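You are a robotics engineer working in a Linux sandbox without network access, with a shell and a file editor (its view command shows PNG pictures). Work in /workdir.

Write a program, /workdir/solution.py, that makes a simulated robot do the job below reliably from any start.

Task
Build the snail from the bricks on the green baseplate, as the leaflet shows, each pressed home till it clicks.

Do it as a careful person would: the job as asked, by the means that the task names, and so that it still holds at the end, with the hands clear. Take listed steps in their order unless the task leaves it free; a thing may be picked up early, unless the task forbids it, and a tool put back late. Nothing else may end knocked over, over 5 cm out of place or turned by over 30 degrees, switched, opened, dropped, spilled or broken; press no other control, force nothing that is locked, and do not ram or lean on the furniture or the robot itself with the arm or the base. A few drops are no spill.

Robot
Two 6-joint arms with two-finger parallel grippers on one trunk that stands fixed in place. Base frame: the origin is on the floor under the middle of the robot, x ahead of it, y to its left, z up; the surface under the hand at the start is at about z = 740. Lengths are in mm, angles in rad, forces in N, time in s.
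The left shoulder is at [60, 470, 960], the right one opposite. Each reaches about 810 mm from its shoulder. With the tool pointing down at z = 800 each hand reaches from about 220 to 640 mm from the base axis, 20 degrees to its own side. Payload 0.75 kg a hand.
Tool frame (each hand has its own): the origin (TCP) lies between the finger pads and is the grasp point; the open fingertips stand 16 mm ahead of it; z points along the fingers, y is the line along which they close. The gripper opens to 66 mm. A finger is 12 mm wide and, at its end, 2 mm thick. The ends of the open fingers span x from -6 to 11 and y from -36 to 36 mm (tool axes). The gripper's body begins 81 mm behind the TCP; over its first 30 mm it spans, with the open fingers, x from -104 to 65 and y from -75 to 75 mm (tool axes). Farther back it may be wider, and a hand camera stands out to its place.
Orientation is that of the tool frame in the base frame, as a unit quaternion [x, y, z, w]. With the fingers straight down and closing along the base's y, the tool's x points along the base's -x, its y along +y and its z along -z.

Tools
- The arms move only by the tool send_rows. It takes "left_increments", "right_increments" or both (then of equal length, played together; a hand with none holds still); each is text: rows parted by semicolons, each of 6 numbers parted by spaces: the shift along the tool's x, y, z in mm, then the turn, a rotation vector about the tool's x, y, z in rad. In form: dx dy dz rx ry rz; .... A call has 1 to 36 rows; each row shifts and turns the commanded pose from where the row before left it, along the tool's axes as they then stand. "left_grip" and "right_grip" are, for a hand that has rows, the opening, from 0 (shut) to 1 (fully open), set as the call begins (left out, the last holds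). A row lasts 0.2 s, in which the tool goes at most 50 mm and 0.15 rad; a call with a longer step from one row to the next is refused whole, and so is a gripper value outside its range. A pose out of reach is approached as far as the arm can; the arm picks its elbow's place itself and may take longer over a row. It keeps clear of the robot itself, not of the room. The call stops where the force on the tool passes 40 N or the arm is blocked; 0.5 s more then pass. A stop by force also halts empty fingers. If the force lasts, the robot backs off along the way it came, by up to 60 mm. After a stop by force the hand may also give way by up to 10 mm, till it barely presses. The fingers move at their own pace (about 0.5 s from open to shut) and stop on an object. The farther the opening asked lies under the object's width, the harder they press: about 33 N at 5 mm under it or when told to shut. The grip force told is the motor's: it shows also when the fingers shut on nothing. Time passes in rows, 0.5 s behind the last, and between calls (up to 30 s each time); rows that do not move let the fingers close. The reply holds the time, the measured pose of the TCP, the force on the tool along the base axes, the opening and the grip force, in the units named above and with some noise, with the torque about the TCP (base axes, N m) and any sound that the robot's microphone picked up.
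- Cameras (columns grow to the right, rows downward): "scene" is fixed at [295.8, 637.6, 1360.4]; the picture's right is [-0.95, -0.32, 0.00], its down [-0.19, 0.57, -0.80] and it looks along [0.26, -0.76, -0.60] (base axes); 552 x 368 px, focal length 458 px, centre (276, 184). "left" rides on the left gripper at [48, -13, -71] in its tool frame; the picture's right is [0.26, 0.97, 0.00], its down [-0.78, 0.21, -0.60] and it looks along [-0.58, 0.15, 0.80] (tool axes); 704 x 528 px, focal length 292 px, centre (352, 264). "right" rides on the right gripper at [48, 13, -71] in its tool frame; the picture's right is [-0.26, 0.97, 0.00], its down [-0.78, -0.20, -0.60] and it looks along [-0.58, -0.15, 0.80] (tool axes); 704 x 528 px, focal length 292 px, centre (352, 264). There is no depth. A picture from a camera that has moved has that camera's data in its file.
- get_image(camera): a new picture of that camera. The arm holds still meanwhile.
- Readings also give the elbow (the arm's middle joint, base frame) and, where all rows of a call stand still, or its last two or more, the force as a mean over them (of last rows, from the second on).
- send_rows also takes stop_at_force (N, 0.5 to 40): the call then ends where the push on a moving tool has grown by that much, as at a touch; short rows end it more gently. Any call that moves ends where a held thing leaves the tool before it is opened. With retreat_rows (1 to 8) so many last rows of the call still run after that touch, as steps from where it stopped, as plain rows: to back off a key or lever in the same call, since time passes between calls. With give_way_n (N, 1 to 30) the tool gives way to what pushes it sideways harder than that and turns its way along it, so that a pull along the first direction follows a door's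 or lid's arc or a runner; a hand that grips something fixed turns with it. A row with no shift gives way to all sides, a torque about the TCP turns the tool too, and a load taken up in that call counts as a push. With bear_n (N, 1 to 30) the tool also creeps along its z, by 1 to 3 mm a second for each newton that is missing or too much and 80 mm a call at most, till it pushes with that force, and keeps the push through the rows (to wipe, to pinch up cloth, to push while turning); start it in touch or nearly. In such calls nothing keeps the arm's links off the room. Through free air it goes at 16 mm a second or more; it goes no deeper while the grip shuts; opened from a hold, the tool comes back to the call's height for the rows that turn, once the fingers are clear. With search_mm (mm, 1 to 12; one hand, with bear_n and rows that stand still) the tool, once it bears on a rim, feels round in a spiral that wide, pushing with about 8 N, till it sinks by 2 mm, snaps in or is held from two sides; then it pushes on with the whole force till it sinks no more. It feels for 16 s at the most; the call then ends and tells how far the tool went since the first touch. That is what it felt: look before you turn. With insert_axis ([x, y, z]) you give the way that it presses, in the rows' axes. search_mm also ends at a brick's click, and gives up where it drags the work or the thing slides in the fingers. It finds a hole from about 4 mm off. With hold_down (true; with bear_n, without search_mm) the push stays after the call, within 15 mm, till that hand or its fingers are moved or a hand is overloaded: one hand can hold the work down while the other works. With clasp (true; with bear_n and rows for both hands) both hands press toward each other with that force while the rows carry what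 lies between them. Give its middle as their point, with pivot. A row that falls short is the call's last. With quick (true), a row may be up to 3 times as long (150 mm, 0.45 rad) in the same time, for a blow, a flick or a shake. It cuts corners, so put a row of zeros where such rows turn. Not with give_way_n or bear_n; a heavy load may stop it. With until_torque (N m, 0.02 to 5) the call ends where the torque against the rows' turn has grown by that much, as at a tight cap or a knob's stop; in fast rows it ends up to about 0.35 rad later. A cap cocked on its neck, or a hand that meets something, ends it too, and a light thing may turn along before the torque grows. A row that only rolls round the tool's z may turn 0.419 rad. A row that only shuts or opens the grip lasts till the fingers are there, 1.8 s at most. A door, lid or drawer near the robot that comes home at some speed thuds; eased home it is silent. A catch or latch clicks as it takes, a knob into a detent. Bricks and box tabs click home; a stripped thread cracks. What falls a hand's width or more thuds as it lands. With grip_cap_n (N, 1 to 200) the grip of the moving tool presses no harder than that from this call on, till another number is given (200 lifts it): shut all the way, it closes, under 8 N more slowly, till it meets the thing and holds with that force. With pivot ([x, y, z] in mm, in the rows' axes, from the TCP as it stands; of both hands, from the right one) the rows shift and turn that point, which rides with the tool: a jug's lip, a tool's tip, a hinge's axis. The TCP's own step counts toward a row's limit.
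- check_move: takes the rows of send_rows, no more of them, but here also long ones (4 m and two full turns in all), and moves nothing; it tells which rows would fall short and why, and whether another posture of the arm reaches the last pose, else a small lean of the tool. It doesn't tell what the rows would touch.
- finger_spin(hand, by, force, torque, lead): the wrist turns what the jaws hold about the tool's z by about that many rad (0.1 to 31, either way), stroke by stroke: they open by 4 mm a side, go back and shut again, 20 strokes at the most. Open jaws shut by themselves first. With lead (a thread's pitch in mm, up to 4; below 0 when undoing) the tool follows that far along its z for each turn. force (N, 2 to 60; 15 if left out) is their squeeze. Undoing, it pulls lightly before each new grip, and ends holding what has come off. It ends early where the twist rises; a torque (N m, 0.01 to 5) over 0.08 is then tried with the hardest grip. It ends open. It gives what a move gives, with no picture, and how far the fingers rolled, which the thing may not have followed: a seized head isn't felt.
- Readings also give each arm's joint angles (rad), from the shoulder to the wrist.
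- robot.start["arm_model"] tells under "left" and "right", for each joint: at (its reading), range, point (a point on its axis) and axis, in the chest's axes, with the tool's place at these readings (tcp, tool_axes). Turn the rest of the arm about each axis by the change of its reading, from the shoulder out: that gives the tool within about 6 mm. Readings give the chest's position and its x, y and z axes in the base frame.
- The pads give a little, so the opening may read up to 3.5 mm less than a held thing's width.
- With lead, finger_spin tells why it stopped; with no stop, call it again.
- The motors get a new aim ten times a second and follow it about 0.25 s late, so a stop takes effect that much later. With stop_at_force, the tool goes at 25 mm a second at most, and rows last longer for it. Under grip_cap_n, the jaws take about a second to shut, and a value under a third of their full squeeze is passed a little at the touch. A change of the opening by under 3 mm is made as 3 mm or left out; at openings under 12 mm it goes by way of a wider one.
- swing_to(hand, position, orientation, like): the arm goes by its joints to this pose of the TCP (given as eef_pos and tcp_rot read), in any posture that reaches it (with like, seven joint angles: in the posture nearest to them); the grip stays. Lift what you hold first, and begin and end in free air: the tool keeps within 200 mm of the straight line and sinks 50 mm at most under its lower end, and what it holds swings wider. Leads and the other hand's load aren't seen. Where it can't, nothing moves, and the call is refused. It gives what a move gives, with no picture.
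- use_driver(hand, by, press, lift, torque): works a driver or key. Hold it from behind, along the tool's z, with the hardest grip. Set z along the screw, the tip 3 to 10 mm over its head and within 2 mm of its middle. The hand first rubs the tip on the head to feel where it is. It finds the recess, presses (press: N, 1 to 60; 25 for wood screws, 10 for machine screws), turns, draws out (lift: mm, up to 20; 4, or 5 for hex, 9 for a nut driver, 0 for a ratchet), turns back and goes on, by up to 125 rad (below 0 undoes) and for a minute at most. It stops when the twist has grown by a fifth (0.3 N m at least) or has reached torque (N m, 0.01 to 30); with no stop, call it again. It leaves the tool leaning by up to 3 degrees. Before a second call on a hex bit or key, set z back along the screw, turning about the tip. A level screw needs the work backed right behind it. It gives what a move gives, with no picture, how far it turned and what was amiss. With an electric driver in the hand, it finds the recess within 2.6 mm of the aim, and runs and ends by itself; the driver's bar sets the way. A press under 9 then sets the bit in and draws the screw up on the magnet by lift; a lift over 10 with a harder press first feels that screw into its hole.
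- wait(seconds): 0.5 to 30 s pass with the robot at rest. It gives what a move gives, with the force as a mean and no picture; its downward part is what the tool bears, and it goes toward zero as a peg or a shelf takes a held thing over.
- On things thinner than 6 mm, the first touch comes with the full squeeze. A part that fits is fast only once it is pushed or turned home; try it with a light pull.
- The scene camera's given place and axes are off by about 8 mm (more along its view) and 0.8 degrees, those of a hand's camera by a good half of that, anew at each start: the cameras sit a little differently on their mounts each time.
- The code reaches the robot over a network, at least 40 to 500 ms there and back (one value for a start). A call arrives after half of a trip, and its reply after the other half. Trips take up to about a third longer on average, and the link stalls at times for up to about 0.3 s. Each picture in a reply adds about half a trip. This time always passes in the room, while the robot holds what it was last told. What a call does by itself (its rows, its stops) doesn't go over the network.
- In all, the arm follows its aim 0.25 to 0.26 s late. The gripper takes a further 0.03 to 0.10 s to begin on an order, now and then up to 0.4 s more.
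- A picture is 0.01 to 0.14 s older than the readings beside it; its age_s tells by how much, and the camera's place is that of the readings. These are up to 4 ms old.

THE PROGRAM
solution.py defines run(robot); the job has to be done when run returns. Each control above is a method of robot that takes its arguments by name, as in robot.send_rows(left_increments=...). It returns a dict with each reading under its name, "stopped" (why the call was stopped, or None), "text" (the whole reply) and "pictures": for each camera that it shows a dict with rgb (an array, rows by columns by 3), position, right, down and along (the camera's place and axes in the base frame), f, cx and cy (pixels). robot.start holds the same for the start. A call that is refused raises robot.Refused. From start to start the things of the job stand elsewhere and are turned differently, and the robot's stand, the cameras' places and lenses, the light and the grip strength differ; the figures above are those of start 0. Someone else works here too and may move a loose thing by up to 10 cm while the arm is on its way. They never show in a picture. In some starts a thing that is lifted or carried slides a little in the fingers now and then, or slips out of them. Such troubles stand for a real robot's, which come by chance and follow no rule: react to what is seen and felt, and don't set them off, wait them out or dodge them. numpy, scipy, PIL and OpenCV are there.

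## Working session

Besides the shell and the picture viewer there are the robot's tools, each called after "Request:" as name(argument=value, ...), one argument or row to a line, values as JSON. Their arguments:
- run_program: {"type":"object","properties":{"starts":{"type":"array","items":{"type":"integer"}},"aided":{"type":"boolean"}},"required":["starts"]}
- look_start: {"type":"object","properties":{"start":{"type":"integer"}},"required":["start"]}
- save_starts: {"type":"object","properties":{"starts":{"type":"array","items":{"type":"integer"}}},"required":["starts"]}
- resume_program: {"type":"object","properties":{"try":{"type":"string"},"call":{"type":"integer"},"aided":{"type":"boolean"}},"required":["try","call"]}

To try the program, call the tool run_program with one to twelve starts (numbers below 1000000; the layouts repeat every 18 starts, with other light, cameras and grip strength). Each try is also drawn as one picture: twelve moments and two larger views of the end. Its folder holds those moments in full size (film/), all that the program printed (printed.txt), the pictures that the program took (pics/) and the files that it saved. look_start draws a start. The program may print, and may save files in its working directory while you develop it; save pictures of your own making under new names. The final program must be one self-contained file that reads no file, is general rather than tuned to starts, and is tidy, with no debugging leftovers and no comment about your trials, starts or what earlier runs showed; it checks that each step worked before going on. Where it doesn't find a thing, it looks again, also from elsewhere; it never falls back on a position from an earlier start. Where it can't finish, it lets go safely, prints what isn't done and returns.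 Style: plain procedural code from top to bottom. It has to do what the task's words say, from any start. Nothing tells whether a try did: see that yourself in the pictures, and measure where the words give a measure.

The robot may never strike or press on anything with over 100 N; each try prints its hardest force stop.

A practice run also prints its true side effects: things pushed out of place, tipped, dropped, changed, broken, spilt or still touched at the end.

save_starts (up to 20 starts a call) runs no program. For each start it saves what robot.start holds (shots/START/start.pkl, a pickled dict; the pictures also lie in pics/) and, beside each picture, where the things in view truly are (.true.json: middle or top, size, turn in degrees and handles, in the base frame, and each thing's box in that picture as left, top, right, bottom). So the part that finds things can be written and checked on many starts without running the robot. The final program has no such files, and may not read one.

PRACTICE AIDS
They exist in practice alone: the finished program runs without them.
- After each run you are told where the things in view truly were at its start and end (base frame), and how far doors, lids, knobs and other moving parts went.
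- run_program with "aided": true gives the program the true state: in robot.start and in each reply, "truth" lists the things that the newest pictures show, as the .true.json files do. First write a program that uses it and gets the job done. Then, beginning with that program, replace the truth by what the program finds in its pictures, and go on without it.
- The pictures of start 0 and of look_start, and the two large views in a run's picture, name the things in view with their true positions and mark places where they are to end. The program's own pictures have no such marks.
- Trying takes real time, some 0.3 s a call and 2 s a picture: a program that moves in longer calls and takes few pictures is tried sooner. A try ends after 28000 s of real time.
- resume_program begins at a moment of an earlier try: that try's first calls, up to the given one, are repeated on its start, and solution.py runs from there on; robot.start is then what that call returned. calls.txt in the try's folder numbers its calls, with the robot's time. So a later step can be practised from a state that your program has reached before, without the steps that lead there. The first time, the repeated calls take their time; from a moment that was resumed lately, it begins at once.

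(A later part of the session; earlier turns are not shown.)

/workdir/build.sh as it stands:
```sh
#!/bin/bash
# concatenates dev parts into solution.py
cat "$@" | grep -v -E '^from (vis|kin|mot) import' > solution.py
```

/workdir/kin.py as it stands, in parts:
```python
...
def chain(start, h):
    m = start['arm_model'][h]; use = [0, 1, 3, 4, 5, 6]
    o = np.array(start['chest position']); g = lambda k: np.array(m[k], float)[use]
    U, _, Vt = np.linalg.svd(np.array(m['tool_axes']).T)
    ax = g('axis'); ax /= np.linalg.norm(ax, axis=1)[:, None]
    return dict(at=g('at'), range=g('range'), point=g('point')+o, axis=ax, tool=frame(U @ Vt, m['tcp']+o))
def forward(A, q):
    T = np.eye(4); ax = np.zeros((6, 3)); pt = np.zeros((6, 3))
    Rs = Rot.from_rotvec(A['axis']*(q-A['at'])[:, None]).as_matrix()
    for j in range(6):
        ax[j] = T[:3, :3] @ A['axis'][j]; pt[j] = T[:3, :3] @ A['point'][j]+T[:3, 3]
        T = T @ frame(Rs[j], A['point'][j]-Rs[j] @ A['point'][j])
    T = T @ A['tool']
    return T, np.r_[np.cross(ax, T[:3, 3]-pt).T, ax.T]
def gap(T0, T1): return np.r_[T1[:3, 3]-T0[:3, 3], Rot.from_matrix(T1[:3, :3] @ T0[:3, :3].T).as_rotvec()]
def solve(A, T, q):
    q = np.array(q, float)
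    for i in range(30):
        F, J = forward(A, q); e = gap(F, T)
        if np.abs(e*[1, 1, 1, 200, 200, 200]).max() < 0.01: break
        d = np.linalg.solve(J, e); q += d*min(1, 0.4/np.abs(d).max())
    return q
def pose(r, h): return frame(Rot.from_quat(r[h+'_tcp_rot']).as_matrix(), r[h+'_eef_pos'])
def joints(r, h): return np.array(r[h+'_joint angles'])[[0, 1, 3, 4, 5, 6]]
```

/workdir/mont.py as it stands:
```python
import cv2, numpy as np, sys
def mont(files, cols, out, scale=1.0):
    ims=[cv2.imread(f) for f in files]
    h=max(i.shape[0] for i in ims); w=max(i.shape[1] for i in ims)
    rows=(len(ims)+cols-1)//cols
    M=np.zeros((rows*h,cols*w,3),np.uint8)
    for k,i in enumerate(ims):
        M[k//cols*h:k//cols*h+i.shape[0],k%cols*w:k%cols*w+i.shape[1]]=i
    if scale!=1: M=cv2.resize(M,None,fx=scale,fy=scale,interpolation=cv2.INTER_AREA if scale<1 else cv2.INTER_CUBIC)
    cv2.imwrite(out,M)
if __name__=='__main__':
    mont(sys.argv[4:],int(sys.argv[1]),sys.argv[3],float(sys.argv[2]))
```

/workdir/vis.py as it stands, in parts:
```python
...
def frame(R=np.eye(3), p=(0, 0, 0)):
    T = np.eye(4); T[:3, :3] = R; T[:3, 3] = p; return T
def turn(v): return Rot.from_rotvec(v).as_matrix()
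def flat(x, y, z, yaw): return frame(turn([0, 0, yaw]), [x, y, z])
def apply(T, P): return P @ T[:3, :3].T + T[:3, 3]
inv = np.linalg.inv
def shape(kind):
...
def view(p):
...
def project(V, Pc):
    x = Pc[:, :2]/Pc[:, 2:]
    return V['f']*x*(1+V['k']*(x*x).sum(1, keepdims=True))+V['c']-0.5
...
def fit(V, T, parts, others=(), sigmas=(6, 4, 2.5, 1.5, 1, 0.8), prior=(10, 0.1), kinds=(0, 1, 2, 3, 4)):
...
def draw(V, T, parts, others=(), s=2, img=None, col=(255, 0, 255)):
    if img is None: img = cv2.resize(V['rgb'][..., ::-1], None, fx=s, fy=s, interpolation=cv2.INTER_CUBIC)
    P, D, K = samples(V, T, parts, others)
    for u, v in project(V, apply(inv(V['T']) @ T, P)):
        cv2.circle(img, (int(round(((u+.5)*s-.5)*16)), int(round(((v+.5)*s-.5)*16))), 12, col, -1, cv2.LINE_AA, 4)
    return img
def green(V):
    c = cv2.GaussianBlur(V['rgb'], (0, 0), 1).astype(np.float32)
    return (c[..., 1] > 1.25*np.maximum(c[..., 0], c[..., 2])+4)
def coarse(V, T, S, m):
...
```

View /workdir/v/a.png

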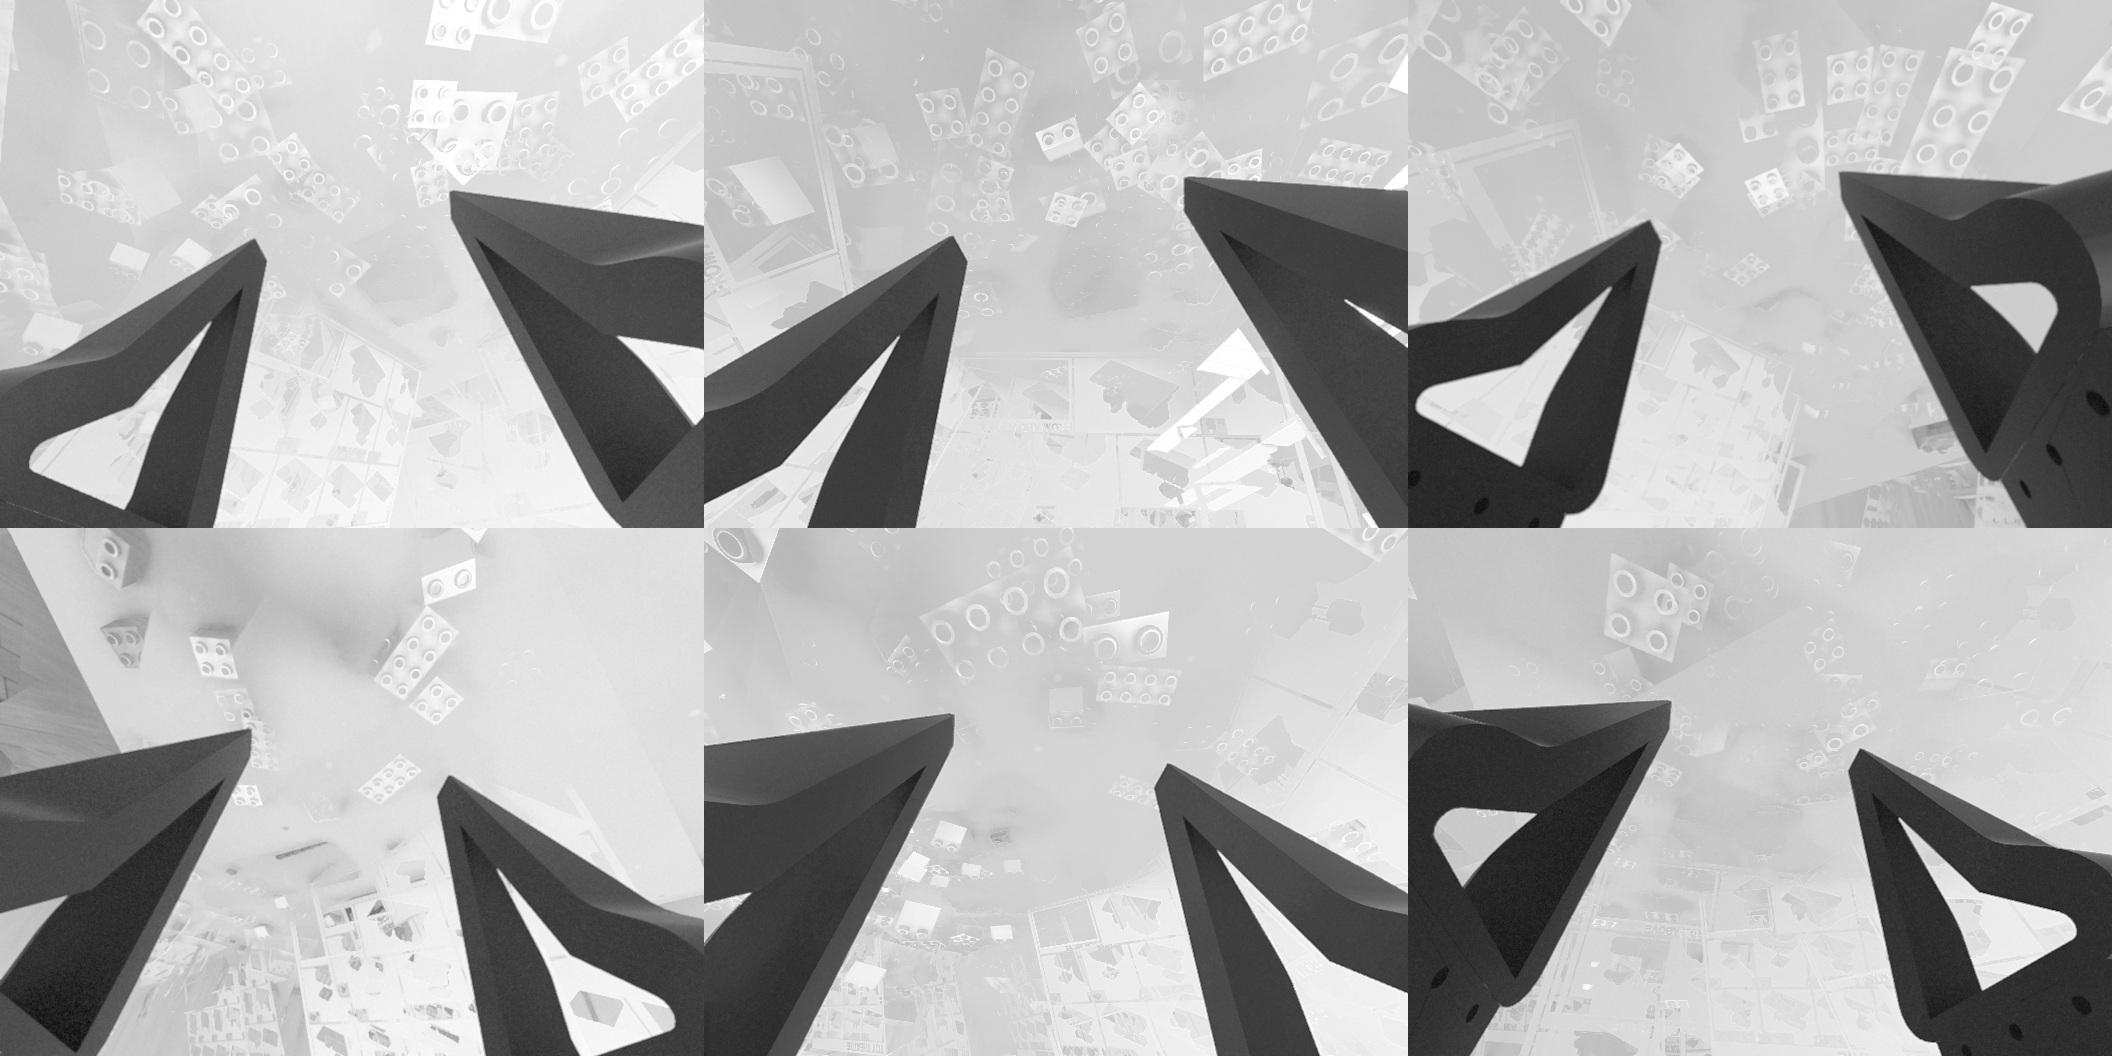

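```bash
cd /workdir; cat > t7.py <<'E'
from vis import *
from kin import *
import pickle
from scipy.optimize import least_squares
from scipy.ndimage import map_coordinates
np.set_printoptions(precision=3, suppress=True, linewidth=200)
sets=pickle.load(open('v/fing.pkl','rb'))
L=pickle.load(open('runs/004_start1/log.pkl','rb')); L=[l for l in L if l[4] and l[3]['right_gripper_width']>65]
sets.append((1,'right',np.max([l[4]['pictures']['right']['rgb'].max(2) for l in L],0),inv(pose(L[0][3],'right'))@view(L[0][4]['pictures']['right'])['T']))
def sdf(img):
    big=cv2.resize(img,None,fx=3,fy=3,interpolation=cv2.INTER_CUBIC)
    m=(big<0.5*(np.median(img[img>90])+25)).astype(np.uint8)
    return (cv2.distanceTransform(1-m,cv2.DIST_L2,5)-cv2.distanceTransform(m,cv2.DIST_L2,5))/3
D=[sdf(s[2]) for s in sets]
def pts(g):
    x0,x1,kb,kx,ky,th,w,z=g; P=[]
    for s in (-1,1):
        t=np.linspace(.15,.85,8); P.append(np.c_[x0+(x1-x0)*t,s*w+0*t,z+0*t])
        t=np.linspace(2,45,15); P.append(np.c_[x0-kb*t,s*w+0*t,z-t])
        t=np.linspace(1,24,15); P.append(np.c_[x1+kx*t,s*(w+th+ky*t),z-t])
    return np.vstack(P)
V=dict(f=292.3,c=np.array([352,264.]),k=0)
known={(7,'right'):[3.1,.6,-1.5],(11,'right'):[-4.6,-5.9,9],(11,'left'):[-1.4,-2.9,4],(12,'left'):[.6,-1.4,-9.4]}
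def res(x):
    R=[]
    for i,s in enumerate(sets):
        y=x[8+6*i:14+6*i]; uv=project(V,apply(inv(frame(turn(y[3:]*.01),y[:3])@s[3]),pts(x[:8])))
        R+=[map_coordinates(D[i],(uv[:,::-1].T+.5)*3-.5,order=1,mode='nearest')/.5,y[3:]/.5,y[:3]/6]
        if s[:2] in known: R.append((y[:3]-known[s[:2]])/.7)
    R.append([(x[6]-33)/.3,(x[7]-16)/.5,(x[0]+x[1])/1])
    return np.concatenate(R)
x=np.r_[-6,6,0.2,.3,.4,2,33,16,np.zeros(6*len(sets))]
f=least_squares(res,x,diff_step=None,x_scale=np.r_[1,1,.05,.05,.05,1,1,1,np.ones(6*len(sets))],jac='3-point'); x=f.x
print(f.cost,x[:8]); 
for i,s in enumerate(sets): print(s[:2],x[8+6*i:14+6*i],known.get(s[:2]))
print(res(x)[:76]*.5)
E
python3 t7.py
```

```text
345.827668083823 [-2.669  7.446  0.17   0.29   0.163  0.614 33.068 14.149]
(7, 'right') [ 1.556  1.122 -1.642 -2.516  1.29  -0.444] [3.1, 0.6, -1.5]
(7, 'left') [ 3.53  -0.413  0.659  2.789  1.108  1.27 ] None
(11, 'right') [-3.942 -5.396  9.832 -1.825 -1.064  0.119] [-4.6, -5.9, 9]
(11, 'left') [-3.287  0.421  5.196  2.198 -0.14   1.77 ] [-1.4, -2.9, 4]
(12, 'right') [-4.28   4.036 -6.968 -3.357 -0.429 -1.011] None
(12, 'left') [-1.229 -1.347 -7.572  2.713  0.207  0.499] [0.6, -1.4, -9.4]
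(1, 'right') [-0.259  2.102 -2.867 -3.813  0.094 -0.911] None
[-0.292 -0.263 -0.2    0.005  0.187 -0.165  0.014  0.164 -0.239 -0.105  0.441  0.377  0.266  0.454 -0.066  0.079  0.408  0.244 -0.293  0.06  -0.019  0.088 -0.299 -0.182 -0.401 -0.293 -0.171 -0.245
 -0.245  0.206  0.132  0.229 -0.391  0.017  0.372  0.09   0.157  0.462 -0.346  0.001 -0.034  0.067 -0.227 -0.251 -0.135  0.252 -0.424 -0.342 -0.325 -0.193 -0.24  -0.136 -0.21   0.086  0.113  0.121
  0.265  0.393  0.404  0.396  0.691  0.727  0.38  -0.294  0.292  0.182  0.485  0.11  -0.336  0.08  -0.204  0.136 -0.235  0.013 -0.395 -0.314]
```

```bash
cd /workdir; python3 - <<'E'
import re
s=open('t7.py').read()
s=s.replace('''def pts(g):
    x0,x1,kb,kx,ky,th,w,z=g; P=[]
    for s in (-1,1):
''','''def pts(g,h):
    x0,x1,w,z=g[:4]; P=[]
    for s in (-1,1):
        kb,kw,kx,ky,th=g[4:9] if (s>0)==(h=='right') else g[9:14]
''').replace("s*w+0*t,z-t])\n        t=np.linspace(1,24","s*(w+kw*t),z-t])\n        t=np.linspace(1,24")
s=s.replace('x[8+6*i:14+6*i]','x[14+6*i:20+6*i]').replace('pts(x[:8])','pts(x[:14],s[1])').replace('[(x[6]-33)/.3,(x[7]-16)/.5,(x[0]+x[1])/1]','[(x[2]-33)/.5,(x[3]-16)/1,(x[0]+x[1])/3]')
s=s.replace('np.r_[-6,6,0.2,.3,.4,2,33,16,','np.r_[-5,6,33,16,.2,0,.3,.2,1,.2,0,.3,.2,1,').replace('np.r_[1,1,.05,.05,.05,1,1,1,','np.r_[1,1,1,1,[.05,.05,.05,.05,1]*2,').replace('x[:8])','x[:14])')
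s+='''
T=[]
for i in (2,4):
    s=sets[i]; y=x[14+6*i:20+6*i]; uv=project(V,apply(inv(frame(turn(y[3:]*.01),y[:3])@s[3]),pts(x[:14],s[1])))
    im=cv2.cvtColor(cv2.resize((255*(s[2]/255)**.5).astype(np.uint8),None,fx=4,fy=4,interpolation=cv2.INTER_CUBIC),cv2.COLOR_GRAY2BGR)
    for u,v in uv: cv2.circle(im,(int(u*4+2),int(v*4+2)),2,(255,0,255),-1)
    T.append(im[640:1200,700:2300])
cv2.imwrite('v/a.png',np.vstack(T))
'''
open('t7.py','w').write(s)
E
python3 t7.py
```

```text
298.65156114237857 [-3.516  6.993 34.405 16.26   0.299  0.079  0.449 -0.214  0.127  0.123 -0.063  0.334 -0.044  0.286]
(7, 'right') [ 2.657  2.568 -2.682  0.78   1.14   0.668] [3.1, 0.6, -1.5]
(7, 'left') [ 4.689 -1.901 -0.449 -0.817  1.015 -0.146] None
(11, 'right') [-2.971 -4.704  9.098  0.308 -0.418  0.575] [-4.6, -5.9, 9]
(11, 'left') [-2.331 -0.722  4.371 -0.836  0.032  0.73 ] [-1.4, -2.9, 4]
(12, 'right') [-2.887  5.368 -7.997 -1.062 -0.621 -1.505] None
(12, 'left') [ 0.018 -2.655 -8.655  0.126 -0.417  0.45 ] [0.6, -1.4, -9.4]
(1, 'right') [ 1.074  3.446 -3.923 -1.037 -0.342 -0.927] None
[ 0.318 -0.075 -0.12  -0.114 -0.017  0.09   0.23  -0.184 -0.221 -0.393 -0.22  -0.349  0.177  0.163  0.021 -0.259 -0.174  0.061 -0.031 -0.309 -0.363 -0.321 -0.134  0.441 -0.176 -0.329 -0.245 -0.054
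 -0.135 -0.317 -0.4   -0.422 -0.212  0.015 -0.323 -0.188  0.004 -0.164 -0.286 -0.042  0.363  0.167 -0.054  0.365  0.188  0.492 -0.188  0.066 -0.073 -0.184  0.164 -0.075  0.1   -0.004  0.012  0.108
  0.033  0.142  0.106  0.305  0.33   0.904  0.788  0.657  0.521  0.388  0.158 -0.171 -0.304 -0.385 -0.512 -0.622 -0.682 -0.732 -0.774 -0.854]
```

View /workdir/v/a.png

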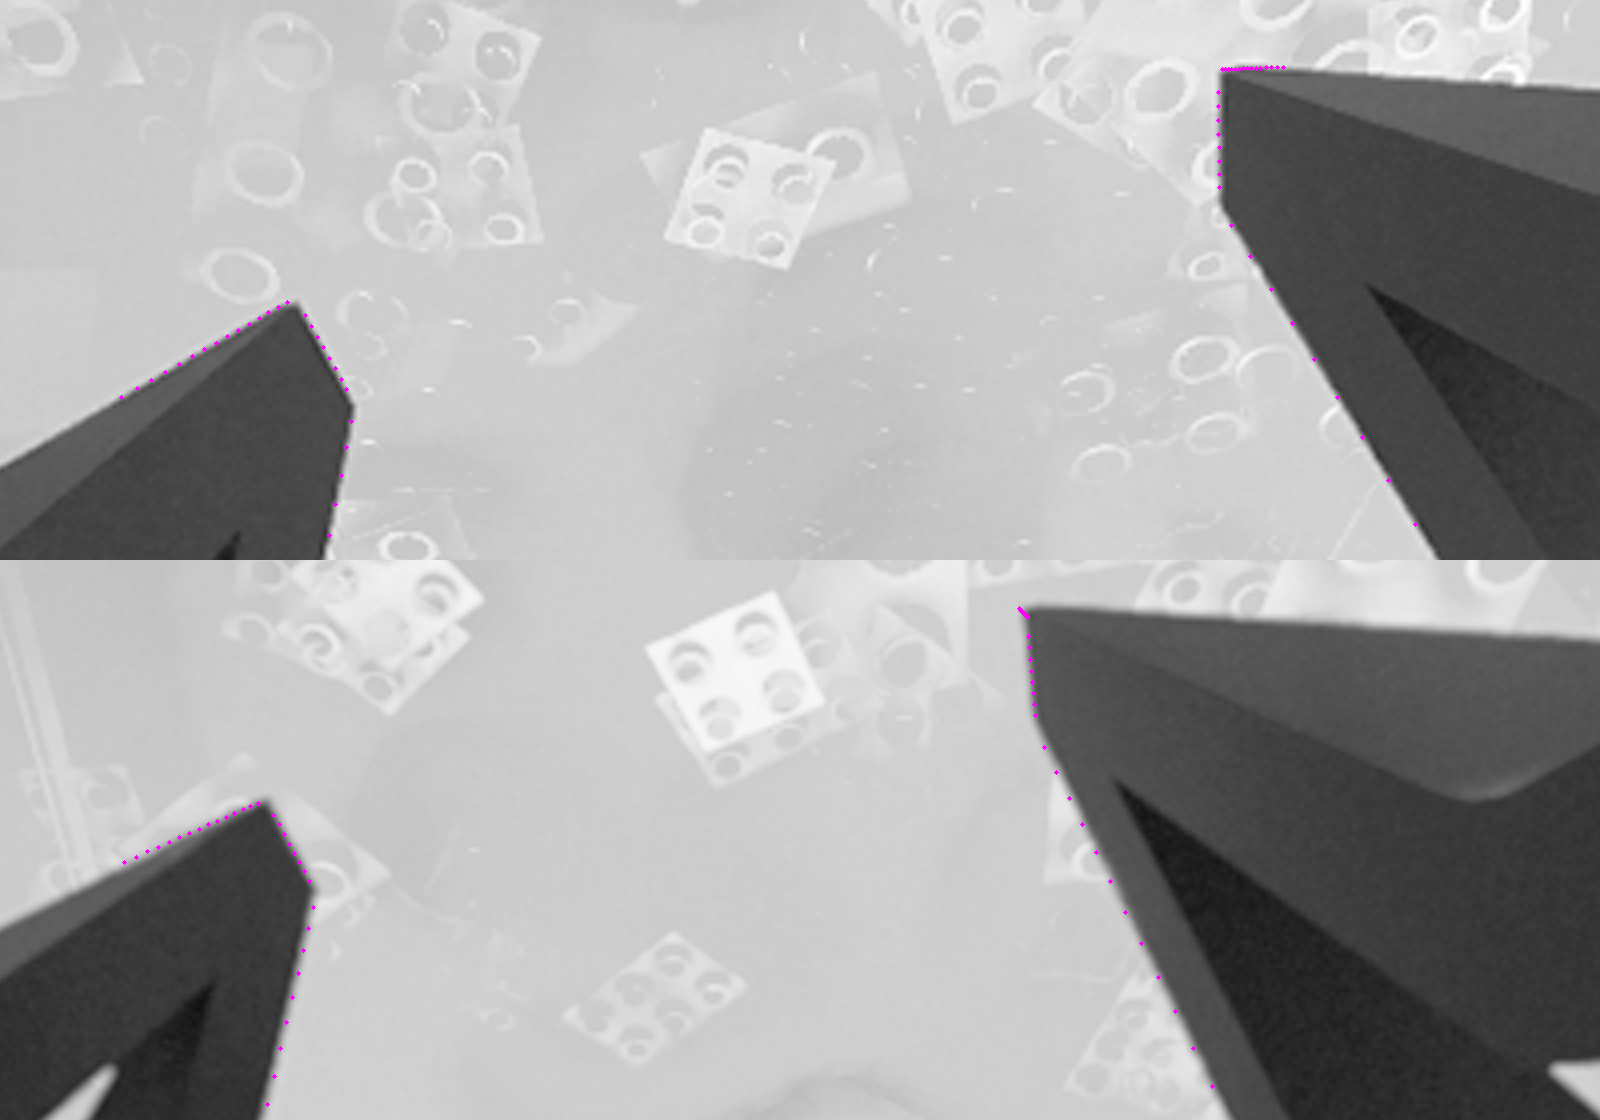

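```bash
cd /workdir; cat > t8.py <<'E'
from vis import *
from kin import *
import pickle
np.set_printoptions(precision=2, suppress=True, linewidth=200)
sets=pickle.load(open('v/fing.pkl','rb'))
V=dict(f=292.3,c=np.array([352,264.]),k=0)
known={(7,'right'):[3.07,0.54,-1.8,.2,.11,.02],(11,'right'):[-4.63,-5.9,8.56,-.28,0,0],(11,'left'):[-1.68,-3.07,4.59,-.73,0,0],(12,'left'):[.73,-1.43,-9.27,-.07,.4,0]}
def tips(img,M):
    out=[]
    m=(cv2.resize(img,None,fx=3,fy=3,interpolation=cv2.INTER_CUBIC)<0.5*(np.median(img[img>90])+25)).astype(np.uint8)
    m=cv2.morphologyEx(m,cv2.MORPH_OPEN,np.ones((3,3)))
    v,u=np.nonzero(m); uv=(np.c_[u,v]+.5)/3-.5
    for s in (-1,1):
        c=project(V,apply(inv(M),np.array([[6,33*s,16.]])))[0]
        near=uv[np.linalg.norm(uv-c,axis=1)<70]
        a,b=project(V,apply(inv(M),np.array([[6,33*s,16.],[7,32*s,16.]])))
        d=(b-a)/np.linalg.norm(b-a); out.append(near[np.argmax(near@d)])
    return np.array(out)
for s in sets:
    t=tips(s[2],s[3])
    if s[:2] in known:
        y=np.array(known[s[:2]]); C=frame(turn(np.radians(y[3:])),y[:3])@s[3]
        r=np.c_[(t+.5-V['c'])/V['f'],[1,1]]@C[:3,:3].T; print(s[:2],t.ravel(),(C[:3,3]+r*((16-C[2,3])/r[:,2:])).ravel())
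E
python3 t8.py
```

```text
(7, 'right') [254.67 238.33 449.33 191.33] [  7.24 -35.76  16.     7.59  32.44  16.  ]
(11, 'right') [249.   235.67 479.67 178.  ] [  4.6  -35.73  16.     5.    33.58  16.  ]
(11, 'left') [250.   186.33 463.   235.  ] [  7.27 -36.85  16.     7.73  31.93  16.  ]
(12, 'left') [263.   173.33 451.33 220.  ] [  7.88 -33.04  16.     7.78  35.78  16.  ]
```

```bash
cd /workdir; cat > mot.py <<'E'
from vis import *
from kin import *
from scipy.optimize import least_squares
DOWN = np.diag([-1., 1, -1])
LAG = np.array([0, -8, 2, 0, 0, 0])/1000
BAND = np.array([3, 17, 7, 4, 7, 5])/1000
W = dict(log=[], n=0)
def say(*a): print('%6.1f' % W['reply']['time_s'], *a)
def setup(robot):
    r = robot.start; W['robot'] = robot; W['arms'] = {}; W['reply'] = r
    for h in ('left', 'right'):
        A = chain(r, h); q = solve(A, pose(r, h), joints(r, h))
        A.update(name=h, q=q, aim=q.copy(), way=np.zeros(6), offset=np.zeros(6), width=66.)
        A['given'] = inv(pose(r, h)) @ view(r['pictures'][h])['T']; A['mount'] = A['given'].copy()
        W['arms'][h] = A
def tool(A): return forward(A, A['q']+A['offset'])[0]
def send(A, rows, grip=None, **opt):
    h = A['name']
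    if grip is not None: opt[h+'_grip'] = float(np.clip(grip/66, 0, 1))
    r = W['robot'].send_rows(**{h+'_increments': '; '.join(' '.join('%.5f' % v for v in row) for row in rows)}, **opt)
    W['reply'] = r; A['q'] = solve(A, pose(r, h), joints(r, h)); A['width'] = r[h+'_gripper_width']
    extra = [l for l in r['text'].split('\n') if not l.startswith(('left_', 'right_', 'time_s', 'chest', 'stops so far')) and 'joints allow' not in l]
    if extra or r['stopped']: say('   >>', r['stopped'], extra)
    return r
def play(A, aims, grip=None, rest=0, **opt):
    Ts = [forward(A, q)[0] for q in [A['aim']]+list(aims)]
    rows = [np.r_[d[:3, 3], Rot.from_matrix(d[:3, :3]).as_rotvec()] for d in (inv(a) @ b for a, b in zip(Ts, Ts[1:]))]+[np.zeros(6)]*rest
    for k in range(0, len(rows), 36):
        r = send(A, rows[k:k+36], grip, **opt)
        if r['stopped']:
            A['aim'] = A['q'].copy(); A['way'][:] = 0
            return False
    if len(aims): A['aim'] = np.array(aims[-1])
    return True
def posture(A, T):
    d = T[:3, 3]-200*T[:3, 2]-A['point'][1]
    q = solve(A, T, [np.arctan2(d[1], d[0])*A['axis'][0, 2], 0.7, 1.3, 0, 1.1, 0])-A['offset']
    q[5] = (q[5]+np.pi) % (2*np.pi)-np.pi
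    ok = (q > A['range'][:, 0]+0.04).all() and (q < A['range'][:, 1]-0.04).all() and np.abs(gap(forward(A, q+A['offset'])[0], T)).max() < 0.1
    return q if ok else None
def path(A, goals, step=28):
    q0 = A['q']; aims = []; last = q0
    for T in goals:
        q1 = posture(A, T)
        p0, p1 = forward(A, q0)[0][:3, 3], forward(A, q1)[0][:3, 3]
        n = int(max(np.linalg.norm(p1-p0)/step, (np.abs(q1-q0)[[0, 3, 5]].sum()+abs((q1-q0)[[1, 2, 4]].sum()))/0.12))+1
        for s in np.arange(1, n+1)/n:
            q = q0+s*(q1-q0)
            q = solve(A, frame(forward(A, q)[0][:3, :3], p0+s*(p1-p0)), q)
            moved = np.abs(q-last) > 0.001
            A['way'] = np.where(moved, np.sign(q-last), A['way']); last = np.where(moved, q, last)
            aims.append(q+LAG+BAND*A['way'])
        q0 = q1
    return aims
def glide(A, *goals, step=28, grip=None, rest=1, **opt):
    return play(A, path(A, goals, step), grip, rest, **opt)
def servo(A, T, tol=(0.25, 0.25, 1.0), tries=6, verbose=False):
    q1 = posture(A, T); boost = np.zeros(6)
    for k in range(tries):
        e = gap(tool(A), T)
        if verbose: say('servo', e[:3], np.degrees(e[3:]), (q1-A['q'])*1000, A['way'])
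        if (np.abs(e[:3]) < tol).all() and np.abs(e[3:]).max() < 0.006: return True
        d = q1-A['q']; need = np.abs(d) > [0.0003, 0.0015, 0.0005, 0.002, 0.0015, 0.003]
        way = np.where(need, np.sign(d), A['way'])
        aim = A['aim']+d*need+0.7*BAND*(way-A['way']); A['way'] = way
        if not play(A, [aim], rest=1): return False
    return False
def shoot(A):
    p = W['robot'].get_image(camera=A['name'])['pictures'][A['name']]
    V = view(p); A['q'] = solve(A, V['T'] @ inv(A['given']), A['q'])
    V['q'] = A['q'].copy(); V['T'] = tool(A) @ A['mount']; V['width'] = A['width']
    return V
def aimed(p, yaw, lean=0.0): return frame(turn([0, 0, yaw]) @ turn([0, -lean, 0]) @ DOWN, p)
def yaw_of(T): return np.arctan2(T[1, 0], T[0, 0])
def finger_tips(A, views):
    img = np.max([V['rgb'].max(2) for V in views], 0); V = views[0]
    m = cv2.resize(img, None, fx=3, fy=3, interpolation=cv2.INTER_CUBIC) < 0.5*(np.median(img[img > 90])+25)
    v, u = np.nonzero(cv2.morphologyEx(m.astype(np.uint8), cv2.MORPH_OPEN, np.ones((3, 3)))); uv = (np.c_[u, v]+.5)/3-.5; out = []
    for s in (-1, 1):
        a, b = project(V, apply(inv(A['given']), np.array([[6, 33*s, 16.], [7, 32*s, 16.]])))
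        near = uv[np.linalg.norm(uv-a, axis=1) < 70]; out.append(near[np.argmax(near @ (b-a))])
    return np.array(out)
TIPS = np.array([[7, -34.4, 16], [7, 34.4, 16]])
def calibrate(A, seen, tips, tipw=1.0):
    P0 = seen[0][0]['T'] @ seen[0][1]
    def model(x): return frame(turn(x[9:12]), x[6:9]) @ A['given'], flat(P0[0, 3]+x[12], P0[1, 3]+x[13], 740+x[14], yaw_of(P0)+x[15])
    def resid(x):
        M, P = model(x); R = []
        for V, C, H in seen:
            E = inv(C) @ inv(forward(A, V['q']+x[:6])[0] @ M) @ P
            R.append(np.linalg.cholesky(inv(inv(H)*30+np.diag([.4, .4, .4, .002, .002, .002])**2)).T @ np.r_[E[:3, 3], Rot.from_matrix(E[:3, :3]).as_rotvec()])
        R.append((project(seen[0][0], apply(inv(M), TIPS))-tips).ravel()*tipw)
        return np.r_[np.concatenate(R), x/np.r_[.005, .012, .012, .025, .025, .08, 5, 5, 7, .007, .007, .007, 100, 100, 3, 1]]
    f = least_squares(resid, np.zeros(16), loss='soft_l1', x_scale=np.r_[[.01]*6, 1, 1, 1, .01, .01, .01, 1, 1, 1, .01]); x = f.x
    A['offset'] = x[:6]; A['mount'], P = model(x)
    say('calibrated', A['name'], 'cost %.1f' % f.cost, np.degrees(x[:6]), x[6:9], np.degrees(x[9:12]), 'tips', (project(seen[0][0], apply(inv(A['mount']), TIPS))-tips).ravel(), P[:3, 3])
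    return P
E
cat > e3.py <<'E'
import pickle
I4 = np.eye(4)
def colour_mask(V, name):
    c = cv2.GaussianBlur(V['rgb'], (0, 0), 1).astype(np.float32); r, g, b = c[..., 0], c[..., 1], c[..., 2]
    return {'blue': (b > 1.3*r+5) & (b > g), 'yellow': (g > 1.3*b) & (r > g) & (g > .5*r), 'red': r > 1.8*g}[name]
def snap(name, V, items):
    img = None
    for T, parts, others in items: img = draw(V, T, parts, others, img=img)
    cv2.imwrite('d_%03d_%s.jpg' % (W['n'], name), img); W['n'] += 1
def show(T): return np.r_[T[:3, 3], Rot.from_matrix(T[:3, :3]).as_euler('xyz', degrees=True)]
def see_plate(V, T, parts, others=(), far=False):
    if far:
        T, sc = coarse(V, T, parts[0][0], green(V))
        T, _ = fit(V, T, parts, sigmas=(6, 4, 2.5), kinds=(0,))
    else: T, _ = fit(V, T, parts, others, sigmas=(5, 4, 3), prior=(5, .01))
    return fit(V, T, parts, others, sigmas=(2.5, 1.5, 1, 0.8), prior=(50, .3))
def run(robot):
    np.set_printoptions(precision=2, suppress=True, linewidth=200)
    setup(robot); A = W['arms']['right']; truth = robot.start['truth']
    glide(W['arms']['left'], aimed([300, 400, 950], 0))
    t = [t for t in truth if 'base plate' in t['name']][0]
    P = flat(*t['centre'][:2], 740, np.radians(t['yaw'])); parts = [(shape('base'), I4)]; seen = []
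    for yaw in (-0.8, 0.6, 1.6, 2.8):
        glide(A, aimed(P[:3, 3]+[-10*np.cos(yaw), -10*np.sin(yaw), 110], yaw))
        V = shoot(A); T, d = see_plate(V, P, parts, far=True); say('plate', show(T), d['conf'].mean(), gap(tool(A), aimed(P[:3, 3]+[-10*np.cos(yaw), -10*np.sin(yaw), 110], yaw)))
        seen.append((V, inv(V['T']) @ T, (d['J'].T*d['conf']) @ d['J']))
    tips = finger_tips(A, [s[0] for s in seen])
    calibrate(A, seen, tips, 0.01)
    P = calibrate(A, seen, tips)
    jobs = [('yellow two-by-four brick', 'yellow', '2x4', (610, -422), -32, 0, (0, 0), dict(bear_n=10)),
            ('red two-by-three brick', 'red', '2x3', (501, -395), -40, 1, (0, 0.8), dict(bear_n=10)),
            ('yellow two-by-two brick', 'yellow', '2x2', (354, -172), 48, 0, (1.5, 0), dict(bear_n=10))]
    for name, col, kind, near, x, layer, off, opt in jobs:
        t = min([t for t in truth if t['name'] == name], key=lambda t: np.hypot(*(np.array(t['centre'][:2])-near)))
        S = shape(kind); B = flat(*t['centre'][:2], 740, np.radians(t['yaw']))
        yaw = min([yaw_of(B)+k*np.pi for k in range(-2, 3)], key=lambda y: abs(y-0.7)); B = flat(*B[:3, 3], yaw)
        up = tool(A); up[2, 3] = max(up[2, 3], 850)
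        glide(A, up, aimed(B[:3, 3]+[0, 0, 110], yaw), aimed(B[:3, 3]+[0, 0, 60], yaw), grip=66)
        V = shoot(A); B, d = fit(V, B, [(S, I4)], sigmas=(8, 6, 4, 2.5, 1.5, 1, .8), prior=(5, .01)); say('brick', show(B), t['centre'], t['yaw'], d['conf'].mean())
        snap('brick', V, [(B, [(S, I4)], ())])
        G_ = aimed(B[:3, 3]+[0, 0, 23], yaw_of(B))
        glide(A, G_, step=12, grip=52); say('at grasp', gap(tool(A), G_))
        servo(A, G_, tol=(.7, .7, 1), verbose=True)
        before = inv(tool(A)) @ B
        play(A, [], grip=0, rest=4); say('width', A['width'], W['reply']['right_grasp_force'], gap(tool(A), G_))
        L = flat(x, 0, 6.4+19.2*layer, 0); H = before.copy(); H[1, 3] = 0
        goal = lambda dz: P @ flat(off[0], off[1], dz, 0) @ L @ inv(H)
        up = tool(A); up[2, 3] += 100
        glide(A, up, goal(80), goal(30))
        for dz in (30, 6.5, 6.5):
            if dz < 30: glide(A, goal(dz), step=8)
            servo(A, goal(dz), verbose=True)
            V = shoot(A); Bh = V['T'] @ inv(A['mount']) @ H
            P, d = see_plate(V, P, parts, [(S, Bh)])
            Bh, e = fit(V, Bh, [(S, I4)], sigmas=(5, 4, 2.5, 1.5, 1, .8), prior=(3, .05)); H = inv(tool(A)) @ Bh
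            say('plate', show(P), 'hand', show(inv(frame(DOWN)) @ H), 'rel', show(inv(P @ L) @ Bh), d['conf'].mean(), e['conf'].mean())
            snap('hover', V, [(P, parts, [(S, Bh)]), (Bh, [(S, I4)], ())])
        for n in (6, 15, 30):
            r = send(A, [np.zeros(6)]*8, bear_n=n, insert_axis=list(-tool(A)[2, :3]))
            A['aim'] = A['q'].copy(); A['way'][:] = 0
            say('bear', n, 'by reading', show(inv(P @ L) @ tool(A) @ H), r['right_wrist_force'], A['width'])
            V = shoot(A); Bh = V['T'] @ inv(A['mount']) @ H
            P2, d = see_plate(V, P, parts, [(S, Bh)])
            Bh, e = fit(V, Bh, [(S, I4)], sigmas=(5, 4, 2.5, 1.5, 1, .8), prior=(3, .05))
            say('plate', show(P2), 'hand', show(inv(frame(DOWN)) @ inv(tool(A)) @ Bh), 'rel', show(inv(P2 @ L) @ Bh))
            snap('press', V, [(P2, parts, [(S, Bh)]), (Bh, [(S, I4)], ())])
        play(A, [], grip=45, rest=3)
        up = tool(A); up[2, 3] += 50; glide(A, up, step=12); say('up', gap(tool(A), up))
        V = shoot(A); P, d = see_plate(V, P, parts, [(S, P @ L)])
        Bh, e = fit(V, P @ L, [(S, I4)], sigmas=(5, 4, 2.5, 1.5, 1, .8), prior=(3, .05)); say('result', show(inv(P @ L) @ Bh), show(P))
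        parts.append((S, L))
E
./build.sh vis.py kin.py mot.py e3.py
```

```text
(no output)
```

Request:
run_program(
  starts=[1],
  aided=true,
)

```text
start 1: the program ran to its end; ended at 239 s after 134 calls; force stops 1, the hardest at 40 N; side effects: none; picture: runs/006_start1/film.png
truly, at the start (base frame, mm): green base plate middle [467.0, -149.0, 745.0], turned 89.0 degrees; yellow two-by-two sloped brick middle [342.0, -320.0, 752.0], turned -16.0 degrees; yellow two-by-four brick middle [430.0, 50.0, 752.0], turned -180.0 degrees; yellow two-by-four brick middle [610.0, -422.0, 752.0], turned 105.0 degrees; red two-by-three brick middle [513.0, 121.0, 752.0], turned -82.0 degrees; red two-by-three brick middle [501.0, -395.0, 752.0], turned 80.0 degrees; yellow two-by-two brick middle [354.0, -172.0, 752.0], turned -29.0 degrees; red two-by-two brick middle [372.0, 129.0, 752.0], turned -12.0 degrees; white two-by-two brick middle [481.0, -472.0, 752.0], turned -92.0 degrees; blue two-by-two brick middle [371.0, -91.0, 752.0], turned -164.0 degrees; yellow two-by-three brick middle [575.0, -312.0, 752.0], turned 86.0 degrees; red two-by-two sloped brick middle [501.0, 6.0, 752.0], turned 18.0 degrees; blue two-by-two brick middle [388.0, 197.0, 752.0], turned 80.0 degrees; blue two-by-two sloped brick middle [565.0, -191.0, 752.0], turned 34.0 degrees; blue two-by-two building plate middle [347.0, -388.0, 745.0], turned -43.0 degrees; yellow two-by-two building plate middle [564.0, -22.0, 745.0], turned -89.0 degrees
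truly, at the end (base frame, mm): green base plate middle [438.0, -139.0, 745.0], turned 85.0 degrees; yellow two-by-four brick middle [430.0, 50.0, 752.0], turned -180.0 degrees; yellow two-by-four brick middle [610.0, -422.0, 752.0], turned 105.0 degrees; red two-by-three brick middle [513.0, 121.0, 752.0], turned -82.0 degrees; red two-by-three brick middle [501.0, -395.0, 752.0], turned 80.0 degrees; yellow two-by-two brick middle [354.0, -172.0, 752.0], turned -29.0 degrees; red two-by-two brick middle [372.0, 129.0, 752.0], turned -12.0 degrees; white two-by-two brick middle [481.0, -472.0, 752.0], turned -92.0 degrees; blue two-by-two brick middle [371.0, -91.0, 752.0], turned -164.0 degrees; yellow two-by-three brick middle [575.0, -312.0, 752.0], turned 86.0 degrees; red two-by-two sloped brick middle [501.0, 6.0, 752.0], turned 18.0 degrees; blue two-by-two brick middle [388.0, 197.0, 752.0], turned 80.0 degrees; blue two-by-two sloped brick middle [565.0, -191.0, 752.0], turned 34.0 degrees; blue two-by-two building plate middle [347.0, -388.0, 745.0], turned -43.0 degrees; yellow two-by-two building plate middle [564.0, -22.0, 745.0], turned -89.0 degrees; black round brick middle [355.0, -20.0, 752.0], turned -96.0 degrees
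.95 -9.97] [ 1. -1. -1.  1.  1.  1.]
 203.0 servo [-0.28 -1.4  -0.44] [-0.47  0.23 -0.34] [-0.36  2.89 -4.22 -3.47  9.77  7.14] [-1. -1.  1.  1. -1. -1.]
 204.5 servo [ 0.3   1.29 -1.34] [ 0.26  0.   -0.24] [ 0.09  4.28 -3.76  3.69 -3.62  2.74] [-1.  1. -1. -1.  1.  1.]
 206.0 servo [-2.46 -1.03 -4.06] [-0.23  0.31  0.1 ] [ 1.43  2.36 10.    0.85 -5.63 -0.72] [-1.  1. -1.  1. -1.  1.]
 207.5 servo [0.44 0.7  2.04] [-0.22  0.16  0.13] [  0.69   3.32 -14.09  -1.05  15.36  -1.02] [ 1.  1.  1.  1. -1.  1.]
 209.0 plate [ 458.06 -129.97  723.34    0.92    0.38   88.97] hand [  5.51  -6.91 -20.24   0.73   1.32  -0.71] rel [ 0.44 -3.83 19.06  0.94  1.04  2.04] 0.48335674137335294 0.7078527001122331
 211.8 servo [1.06 1.73 4.54] [-0.02 -0.37  0.35] [ 2.64 -4.31 -8.17 -5.34  8.19 -0.91] [ 1. -1.  1.  1. -1.  1.]
 213.3 servo [1.33 1.9  4.53] [ 0.28 -0.05  0.06] [ -0.27  -2.93 -10.87   3.26   9.84  -2.61] [ 1. -1. -1. -1.  1.  1.]
 214.8 servo [ 0.6  -0.56  0.36] [ 0.28 -0.05  0.04] [-2.53 -3.55  5.93  3.24 -6.36 -4.73] [ 1. -1. -1.  1.  1.  1.]
 216.2 servo [-0.34 -0.31  0.66] [-0.04 -0.21  0.08] [ 1.11 -4.61  6.91 -3.31 -4.5   1.14] [-1. -1.  1.  1. -1. -1.]
 217.7 servo [1.76 1.69 5.4 ] [ 0.13 -0.2  -0.32] [  0.31  -4.06 -11.87  -1.1   11.81   6.55] [ 1. -1.  1. -1. -1. -1.]
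 219.1 servo [1.26 1.01 1.25] [ 0.53 -0.45  0.13] [ -0.71  -5.36   6.3    1.42 -12.99  -3.72] [ 1. -1. -1. -1.  1.  1.]
 220.6 plate [ 457.75 -129.78  721.89    0.29   -2.33   90.5 ] hand [  5.14 -10.36 -18.24   3.66   3.59   0.52] rel [ 2.55 -4.04  4.92  3.37  5.07 -0.1 ] 0.4724937093008091 0.6864692502911407
 224.4 bear 6 by reading [ 4.12 -9.55 -0.39  2.05  3.69 -0.15] [-0.4, 1.5, 1.9] 0.0
 224.4 plate [ 456.76 -132.54  724.14    4.14   -1.88   90.71] hand [  2.25 -14.42 -18.93   2.72   1.57   0.23] rel [  5.35 -14.16  -1.92  -2.81   1.24  -0.72]
 228.1 bear 15 by reading [ -0.12  -8.72 -43.41   1.78   3.48  -0.25] [-1.1, -0.3, 7.5] 0.0
 228.1 plate [ 456.23 -129.58  724.04   -1.34   -4.89   92.51] hand [  3.31 -14.05 -17.05   5.1    4.3    1.53] rel [ -3.14 -13.81 -46.67   4.6    6.86  -1.15]
 231.9 bear 30 by reading [  8.33 -18.75 -43.82  -0.54   1.41  -0.27] [-9.9, -7.8, 30.5] 0.0
 231.9 plate [ 459.96 -129.72  724.52   -2.97   -4.     89.09] hand [  3.95 -10.15 -16.58   3.66   3.78  -0.63] rel [  7.76 -11.75 -47.31   2.75   3.2    0.11]
 237.4 up [15.19 15.3  48.87  0.06 -0.06  0.  ]
 237.4 result [ 0.92 -2.02  0.38  0.55  1.55 -2.73] [ 458.77 -128.42  708.99    2.75   -4.78   89.53]
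```

```bash
cd /workdir; head -42 runs/006*/printed.txt | cut -c1-220
```

```text
   6.3 plate [ 465.87 -165.47  736.59   -2.14   -2.58   94.23] 0.572324341682264 [ 0.17 -0.33 -0.83 -0.01  0.   -0.  ]
  11.5 plate [ 469.67 -156.87  738.68    0.87    1.88   93.41] 0.9582496085107969 [-1.04  0.15  3.55  0.    0.   -0.01]
  15.8 plate [ 469.6  -146.38  737.31   -0.15    5.58   93.31] 0.6039823660104364 [ 2.14 -2.75  0.59  0.   -0.    0.01]
  20.5 plate [ 466.98 -151.    739.19    0.26    1.53   93.37] 0.9685430094889316 [ 2.94 -1.51 -0.84 -0.   -0.   -0.  ]
  20.5 calibrated right cost 72.9 [-0.    0.   -0.12  1.02  0.26  1.77] [ 6.19  4.28 -0.68] [ 0.11 -2.23  0.01] tips [-58.32  61.56  54.78  43.86] [ 462.69 -151.36  739.77]
  20.5 calibrated right cost 149.9 [-0.    6.39  0.21  1.15 -5.97  2.9 ] [ 12.03   6.01 -62.95] [ 0.22 -2.81 -0.17] tips [-25.41   0.69  22.15  -5.1 ] [ 464.41 -151.25  742.77]
  26.7 brick [ 610.47 -423.31  737.71    0.23   -0.85  105.5 ] [610.0, -422.0, 752.0] 105.0 0.9460170066848503
  29.5 at grasp [-1.01 -0.63  1.4  -0.01 -0.   -0.  ]
  29.5 servo [-1.01 -0.63  1.4 ] [-0.37 -0.2  -0.17] [ 1.47 -9.12 13.3  -7.44 -7.1   7.53] [-1.  1. -1. -1. -1. -1.]
  30.9 servo [ 2.08 -0.41  5.5 ] [-0.16 -0.5  -0.02] [ 0.24 -8.6  -2.78 -3.92  3.    2.24] [ 1. -1.  1. -1. -1.  1.]
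  32.4 servo [1.34 0.01 3.34] [ 0.17 -0.61 -0.23] [-0.9  -9.32  6.62  2.18 -8.06  2.16] [ 1. -1. -1. -1.  1.  1.]
  33.8 servo [-0.24 -0.48  1.68] [0.07 0.03 0.04] [-1.27 -3.8   1.54  1.33  2.7  -2.48] [-1. -1.  1.  1. -1.  1.]
  35.2 servo [1.9  0.04 1.16] [-0.1  -0.4   0.22] [ 0.63 -0.07 -4.14 -2.58 -2.68 -2.11] [-1. -1.  1.  1.  1.  1.]
  36.8 servo [-0.51  0.28 -0.82] [0.17 0.37 0.34] [-0.71  4.5  -6.11  3.94  7.85 -8.37] [ 1. -1. -1. -1. -1.  1.]
  40.3 width 0.0 16.7 [-0.65 -0.19 -2.62 -0.   -0.   -0.  ]
  45.2 servo [-0.49 -0.59 -0.57] [-0.12 -0.02  0.15] [ 0.37 -0.73  3.61 -2.18 -2.01 -1.13] [ 1.  1.  1. -1. -1.  1.]
  46.7 servo [0.26 0.14 1.12] [-0.12 -0.02  0.16] [ 0.65 -0.54 -3.25 -2.08  4.68 -1.1 ] [ 1.  1.  1. -1. -1.  1.]
  48.2 servo [0.5  0.92 0.61] [ 0.51 -0.02 -0.23] [-1.92 -1.56  0.52  8.02 -4.53 -1.86] [ 1.  1. -1. -1.  1.  1.]
  49.7 servo [-0.35 -0.65  1.23] [-0.19 -0.1   0.25] [ 0.85 -3.85  2.67 -4.3   1.68 -1.38] [-1. -1.  1.  1. -1.  1.]
  51.2 servo [1.64 1.38 1.92] [ 0.22 -0.5   0.24] [ 1.12 -2.57 -2.53 -2.29 -4.23 -1.88] [ 1. -1.  1. -1.  1.  1.]
  52.6 servo [0.51 0.64 1.4 ] [ 0.04 -0.02 -0.02] [ 0.29 -0.5  -4.46  0.47  4.26  0.32] [ 1. -1. -1. -1. -1.  1.]
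  54.1 plate [ 462.75 -151.15  746.52    1.55   -1.23   90.34] hand [  2.45  -2.4  -22.87  -1.31  -5.67   0.96] rel [ 4.97 -2.89 30.19 -3.42 -3.25  1.22] 0.9570152961026918 0.5784498746100856
  56.9 servo [-0.11  0.37 -2.03] [ 0.12 -0.14 -0.11] [ 0.57  2.08  3.51  0.28 -8.69  2.59] [ 1.  1. -1. -1.  1.  1.]
  58.4 servo [-1.12 -1.49  0.09] [-0.21  0.34 -0.11] [-1.31 -1.16  2.37  0.67  5.77  0.06] [ 1.  1.  1. -1. -1.  1.]
  59.9 servo [0.29 0.16 1.01] [ 0.28 -0.14  0.04] [-1.05 -4.01  3.62  2.56 -4.55 -2.98] [-1.  1.  1. -1.  1.  1.]
  61.4 servo [0.79 0.46 2.15] [ 0.21 -0.21  0.23] [-0.38 -4.58  0.36  0.49 -1.07 -4.57] [-1. -1.  1.  1. -1.  1.]
  63.0 servo [0.54 0.78 3.33] [-0.28 -0.22 -0.2 ] [ 2.91 -3.4  -6.05 -6.08  9.51  9.27] [-1. -1.  1.  1. -1. -1.]
  64.6 servo [-0.2   1.39 -0.05] [ 0.44 -0.3   0.04] [  1.22  -3.62   6.64   3.34 -11.78  -0.7 ] [ 1. -1. -1. -1.  1.  1.]
  66.1 plate [ 464.49 -149.62  746.49    1.67   -1.42   90.23] hand [  9.28   0.31 -25.78   3.51  -1.84   1.21] rel [7.19 5.59 1.52 4.61 4.01 0.33] 0.9549882212238657 0.6824353205701384
  68.7 servo [ 1.52 -0.49  2.12] [ 0.06 -0.15 -0.17] [-2.32 -2.86 -2.88 -0.81  3.01  1.07] [-1. -1.  1.  1. -1. -1.]
  70.2 servo [0.84 0.49 0.49] [ 0.14 -0.39  0.07] [ 0.61 -2.07  2.21 -2.46 -7.08  0.91] [-1. -1. -1.  1.  1. -1.]
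  71.7 servo [-0.88 -0.49 -0.98] [-0.28  0.33 -0.18] [ 0.52  3.25 -2.55 -0.76  6.89  3.93] [ 1. -1.  1. -1. -1. -1.]
  73.1 servo [-1.35 -0.18 -3.04] [0.04 0.17 0.2 ] [ 0.37  3.41  5.45  2.6  -6.98 -4.34] [ 1.  1. -1. -1.  1.  1.]
  74.6 servo [-1.29 -0.98 -2.22] [-0.28  0.33  0.06] [ 0.15  3.8   1.32 -0.74  2.39 -0.46] [ 1.  1.  1.  1. -1. -1.]
  76.0 servo [ 1.68  0.56 -0.23] [ 0.06 -0.31 -0.17] [-0.11  2.51 -3.84 -2.88 -3.6   4.51] [ 1.  1.  1.  1.  1. -1.]
  77.4 plate [ 457.56 -148.95  740.4     5.54    6.71   91.57] hand [  8.35  -3.46 -31.61   4.37   3.52   0.58] rel [ -1.93 -10.22   4.19  -3.25  -3.09  -2.13] 0.5806939632041825 0.7241880826477204
  81.1 bear 6 by reading [  0.56 -15.13 -16.62  -3.79  -3.54  -2.12] [0.6, 0.0, 2.1] 0.0
  81.1 plate [ 456.89 -140.76  748.12    1.42   -1.29   90.4 ] hand [ 16.45  -2.56 -31.97   8.75  -1.78   1.62] rel [  0.56 -14.19 -21.41   4.41  -0.52   0.05]
  84.8 bear 15 by reading [  3.38 -15.69 -64.08  -3.82  -3.51  -2.06] [0.7, 1.5, 1.4] 0.0
  84.8 plate [ 459.19 -150.12  741.6    10.09    5.23   91.55] hand [ 11.49  -1.64 -28.98   7.54   4.86   0.83] rel [  7.67 -16.15 -61.4   -5.31  -0.8   -1.99]
  88.5 bear 30 by reading [  9.85 -26.79 -68.29  -6.23  -5.18  -1.83] [-11.5, -7.1, 30.1] 0.0
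  88.5 plate [ 460.81 -141.33  747.5     1.49   -1.31   90.44] hand [  8.19  -2.07 -32.9    2.6    3.67   1.31] rel [ -4.88 -18.   -74.77  -4.37   3.3   -0.62]
```

```bash
cd /workdir; fs=(runs/006_start1/pics/*right.png); python3 mont.py 2 0.9 v/a.png ${fs[1]} ${fs[3]} runs/005_start11/pics/0{13,28}_right.png 2>&1 | tail -1;  ls runs/005_start11/pics/*right.png | tr '\n' ' ' | sed 's/runs.005_start11.pics.//g'; fs2=(runs/005_start11/pics/*right.png);  python3 mont.py 2 0.9 v/a.png ${fs[1]} ${fs[3]} ${fs2[5]} ${fs2[11]}
```

```text
AttributeError: 'NoneType' object has no attribute 'shape'
000_right.png 004_right.png 006_right.png 009_right.png 011_right.png 014_right.png 017_right.png 019_right.png 022_right.png 025_right.png 027_right.png 030_right.png 
```

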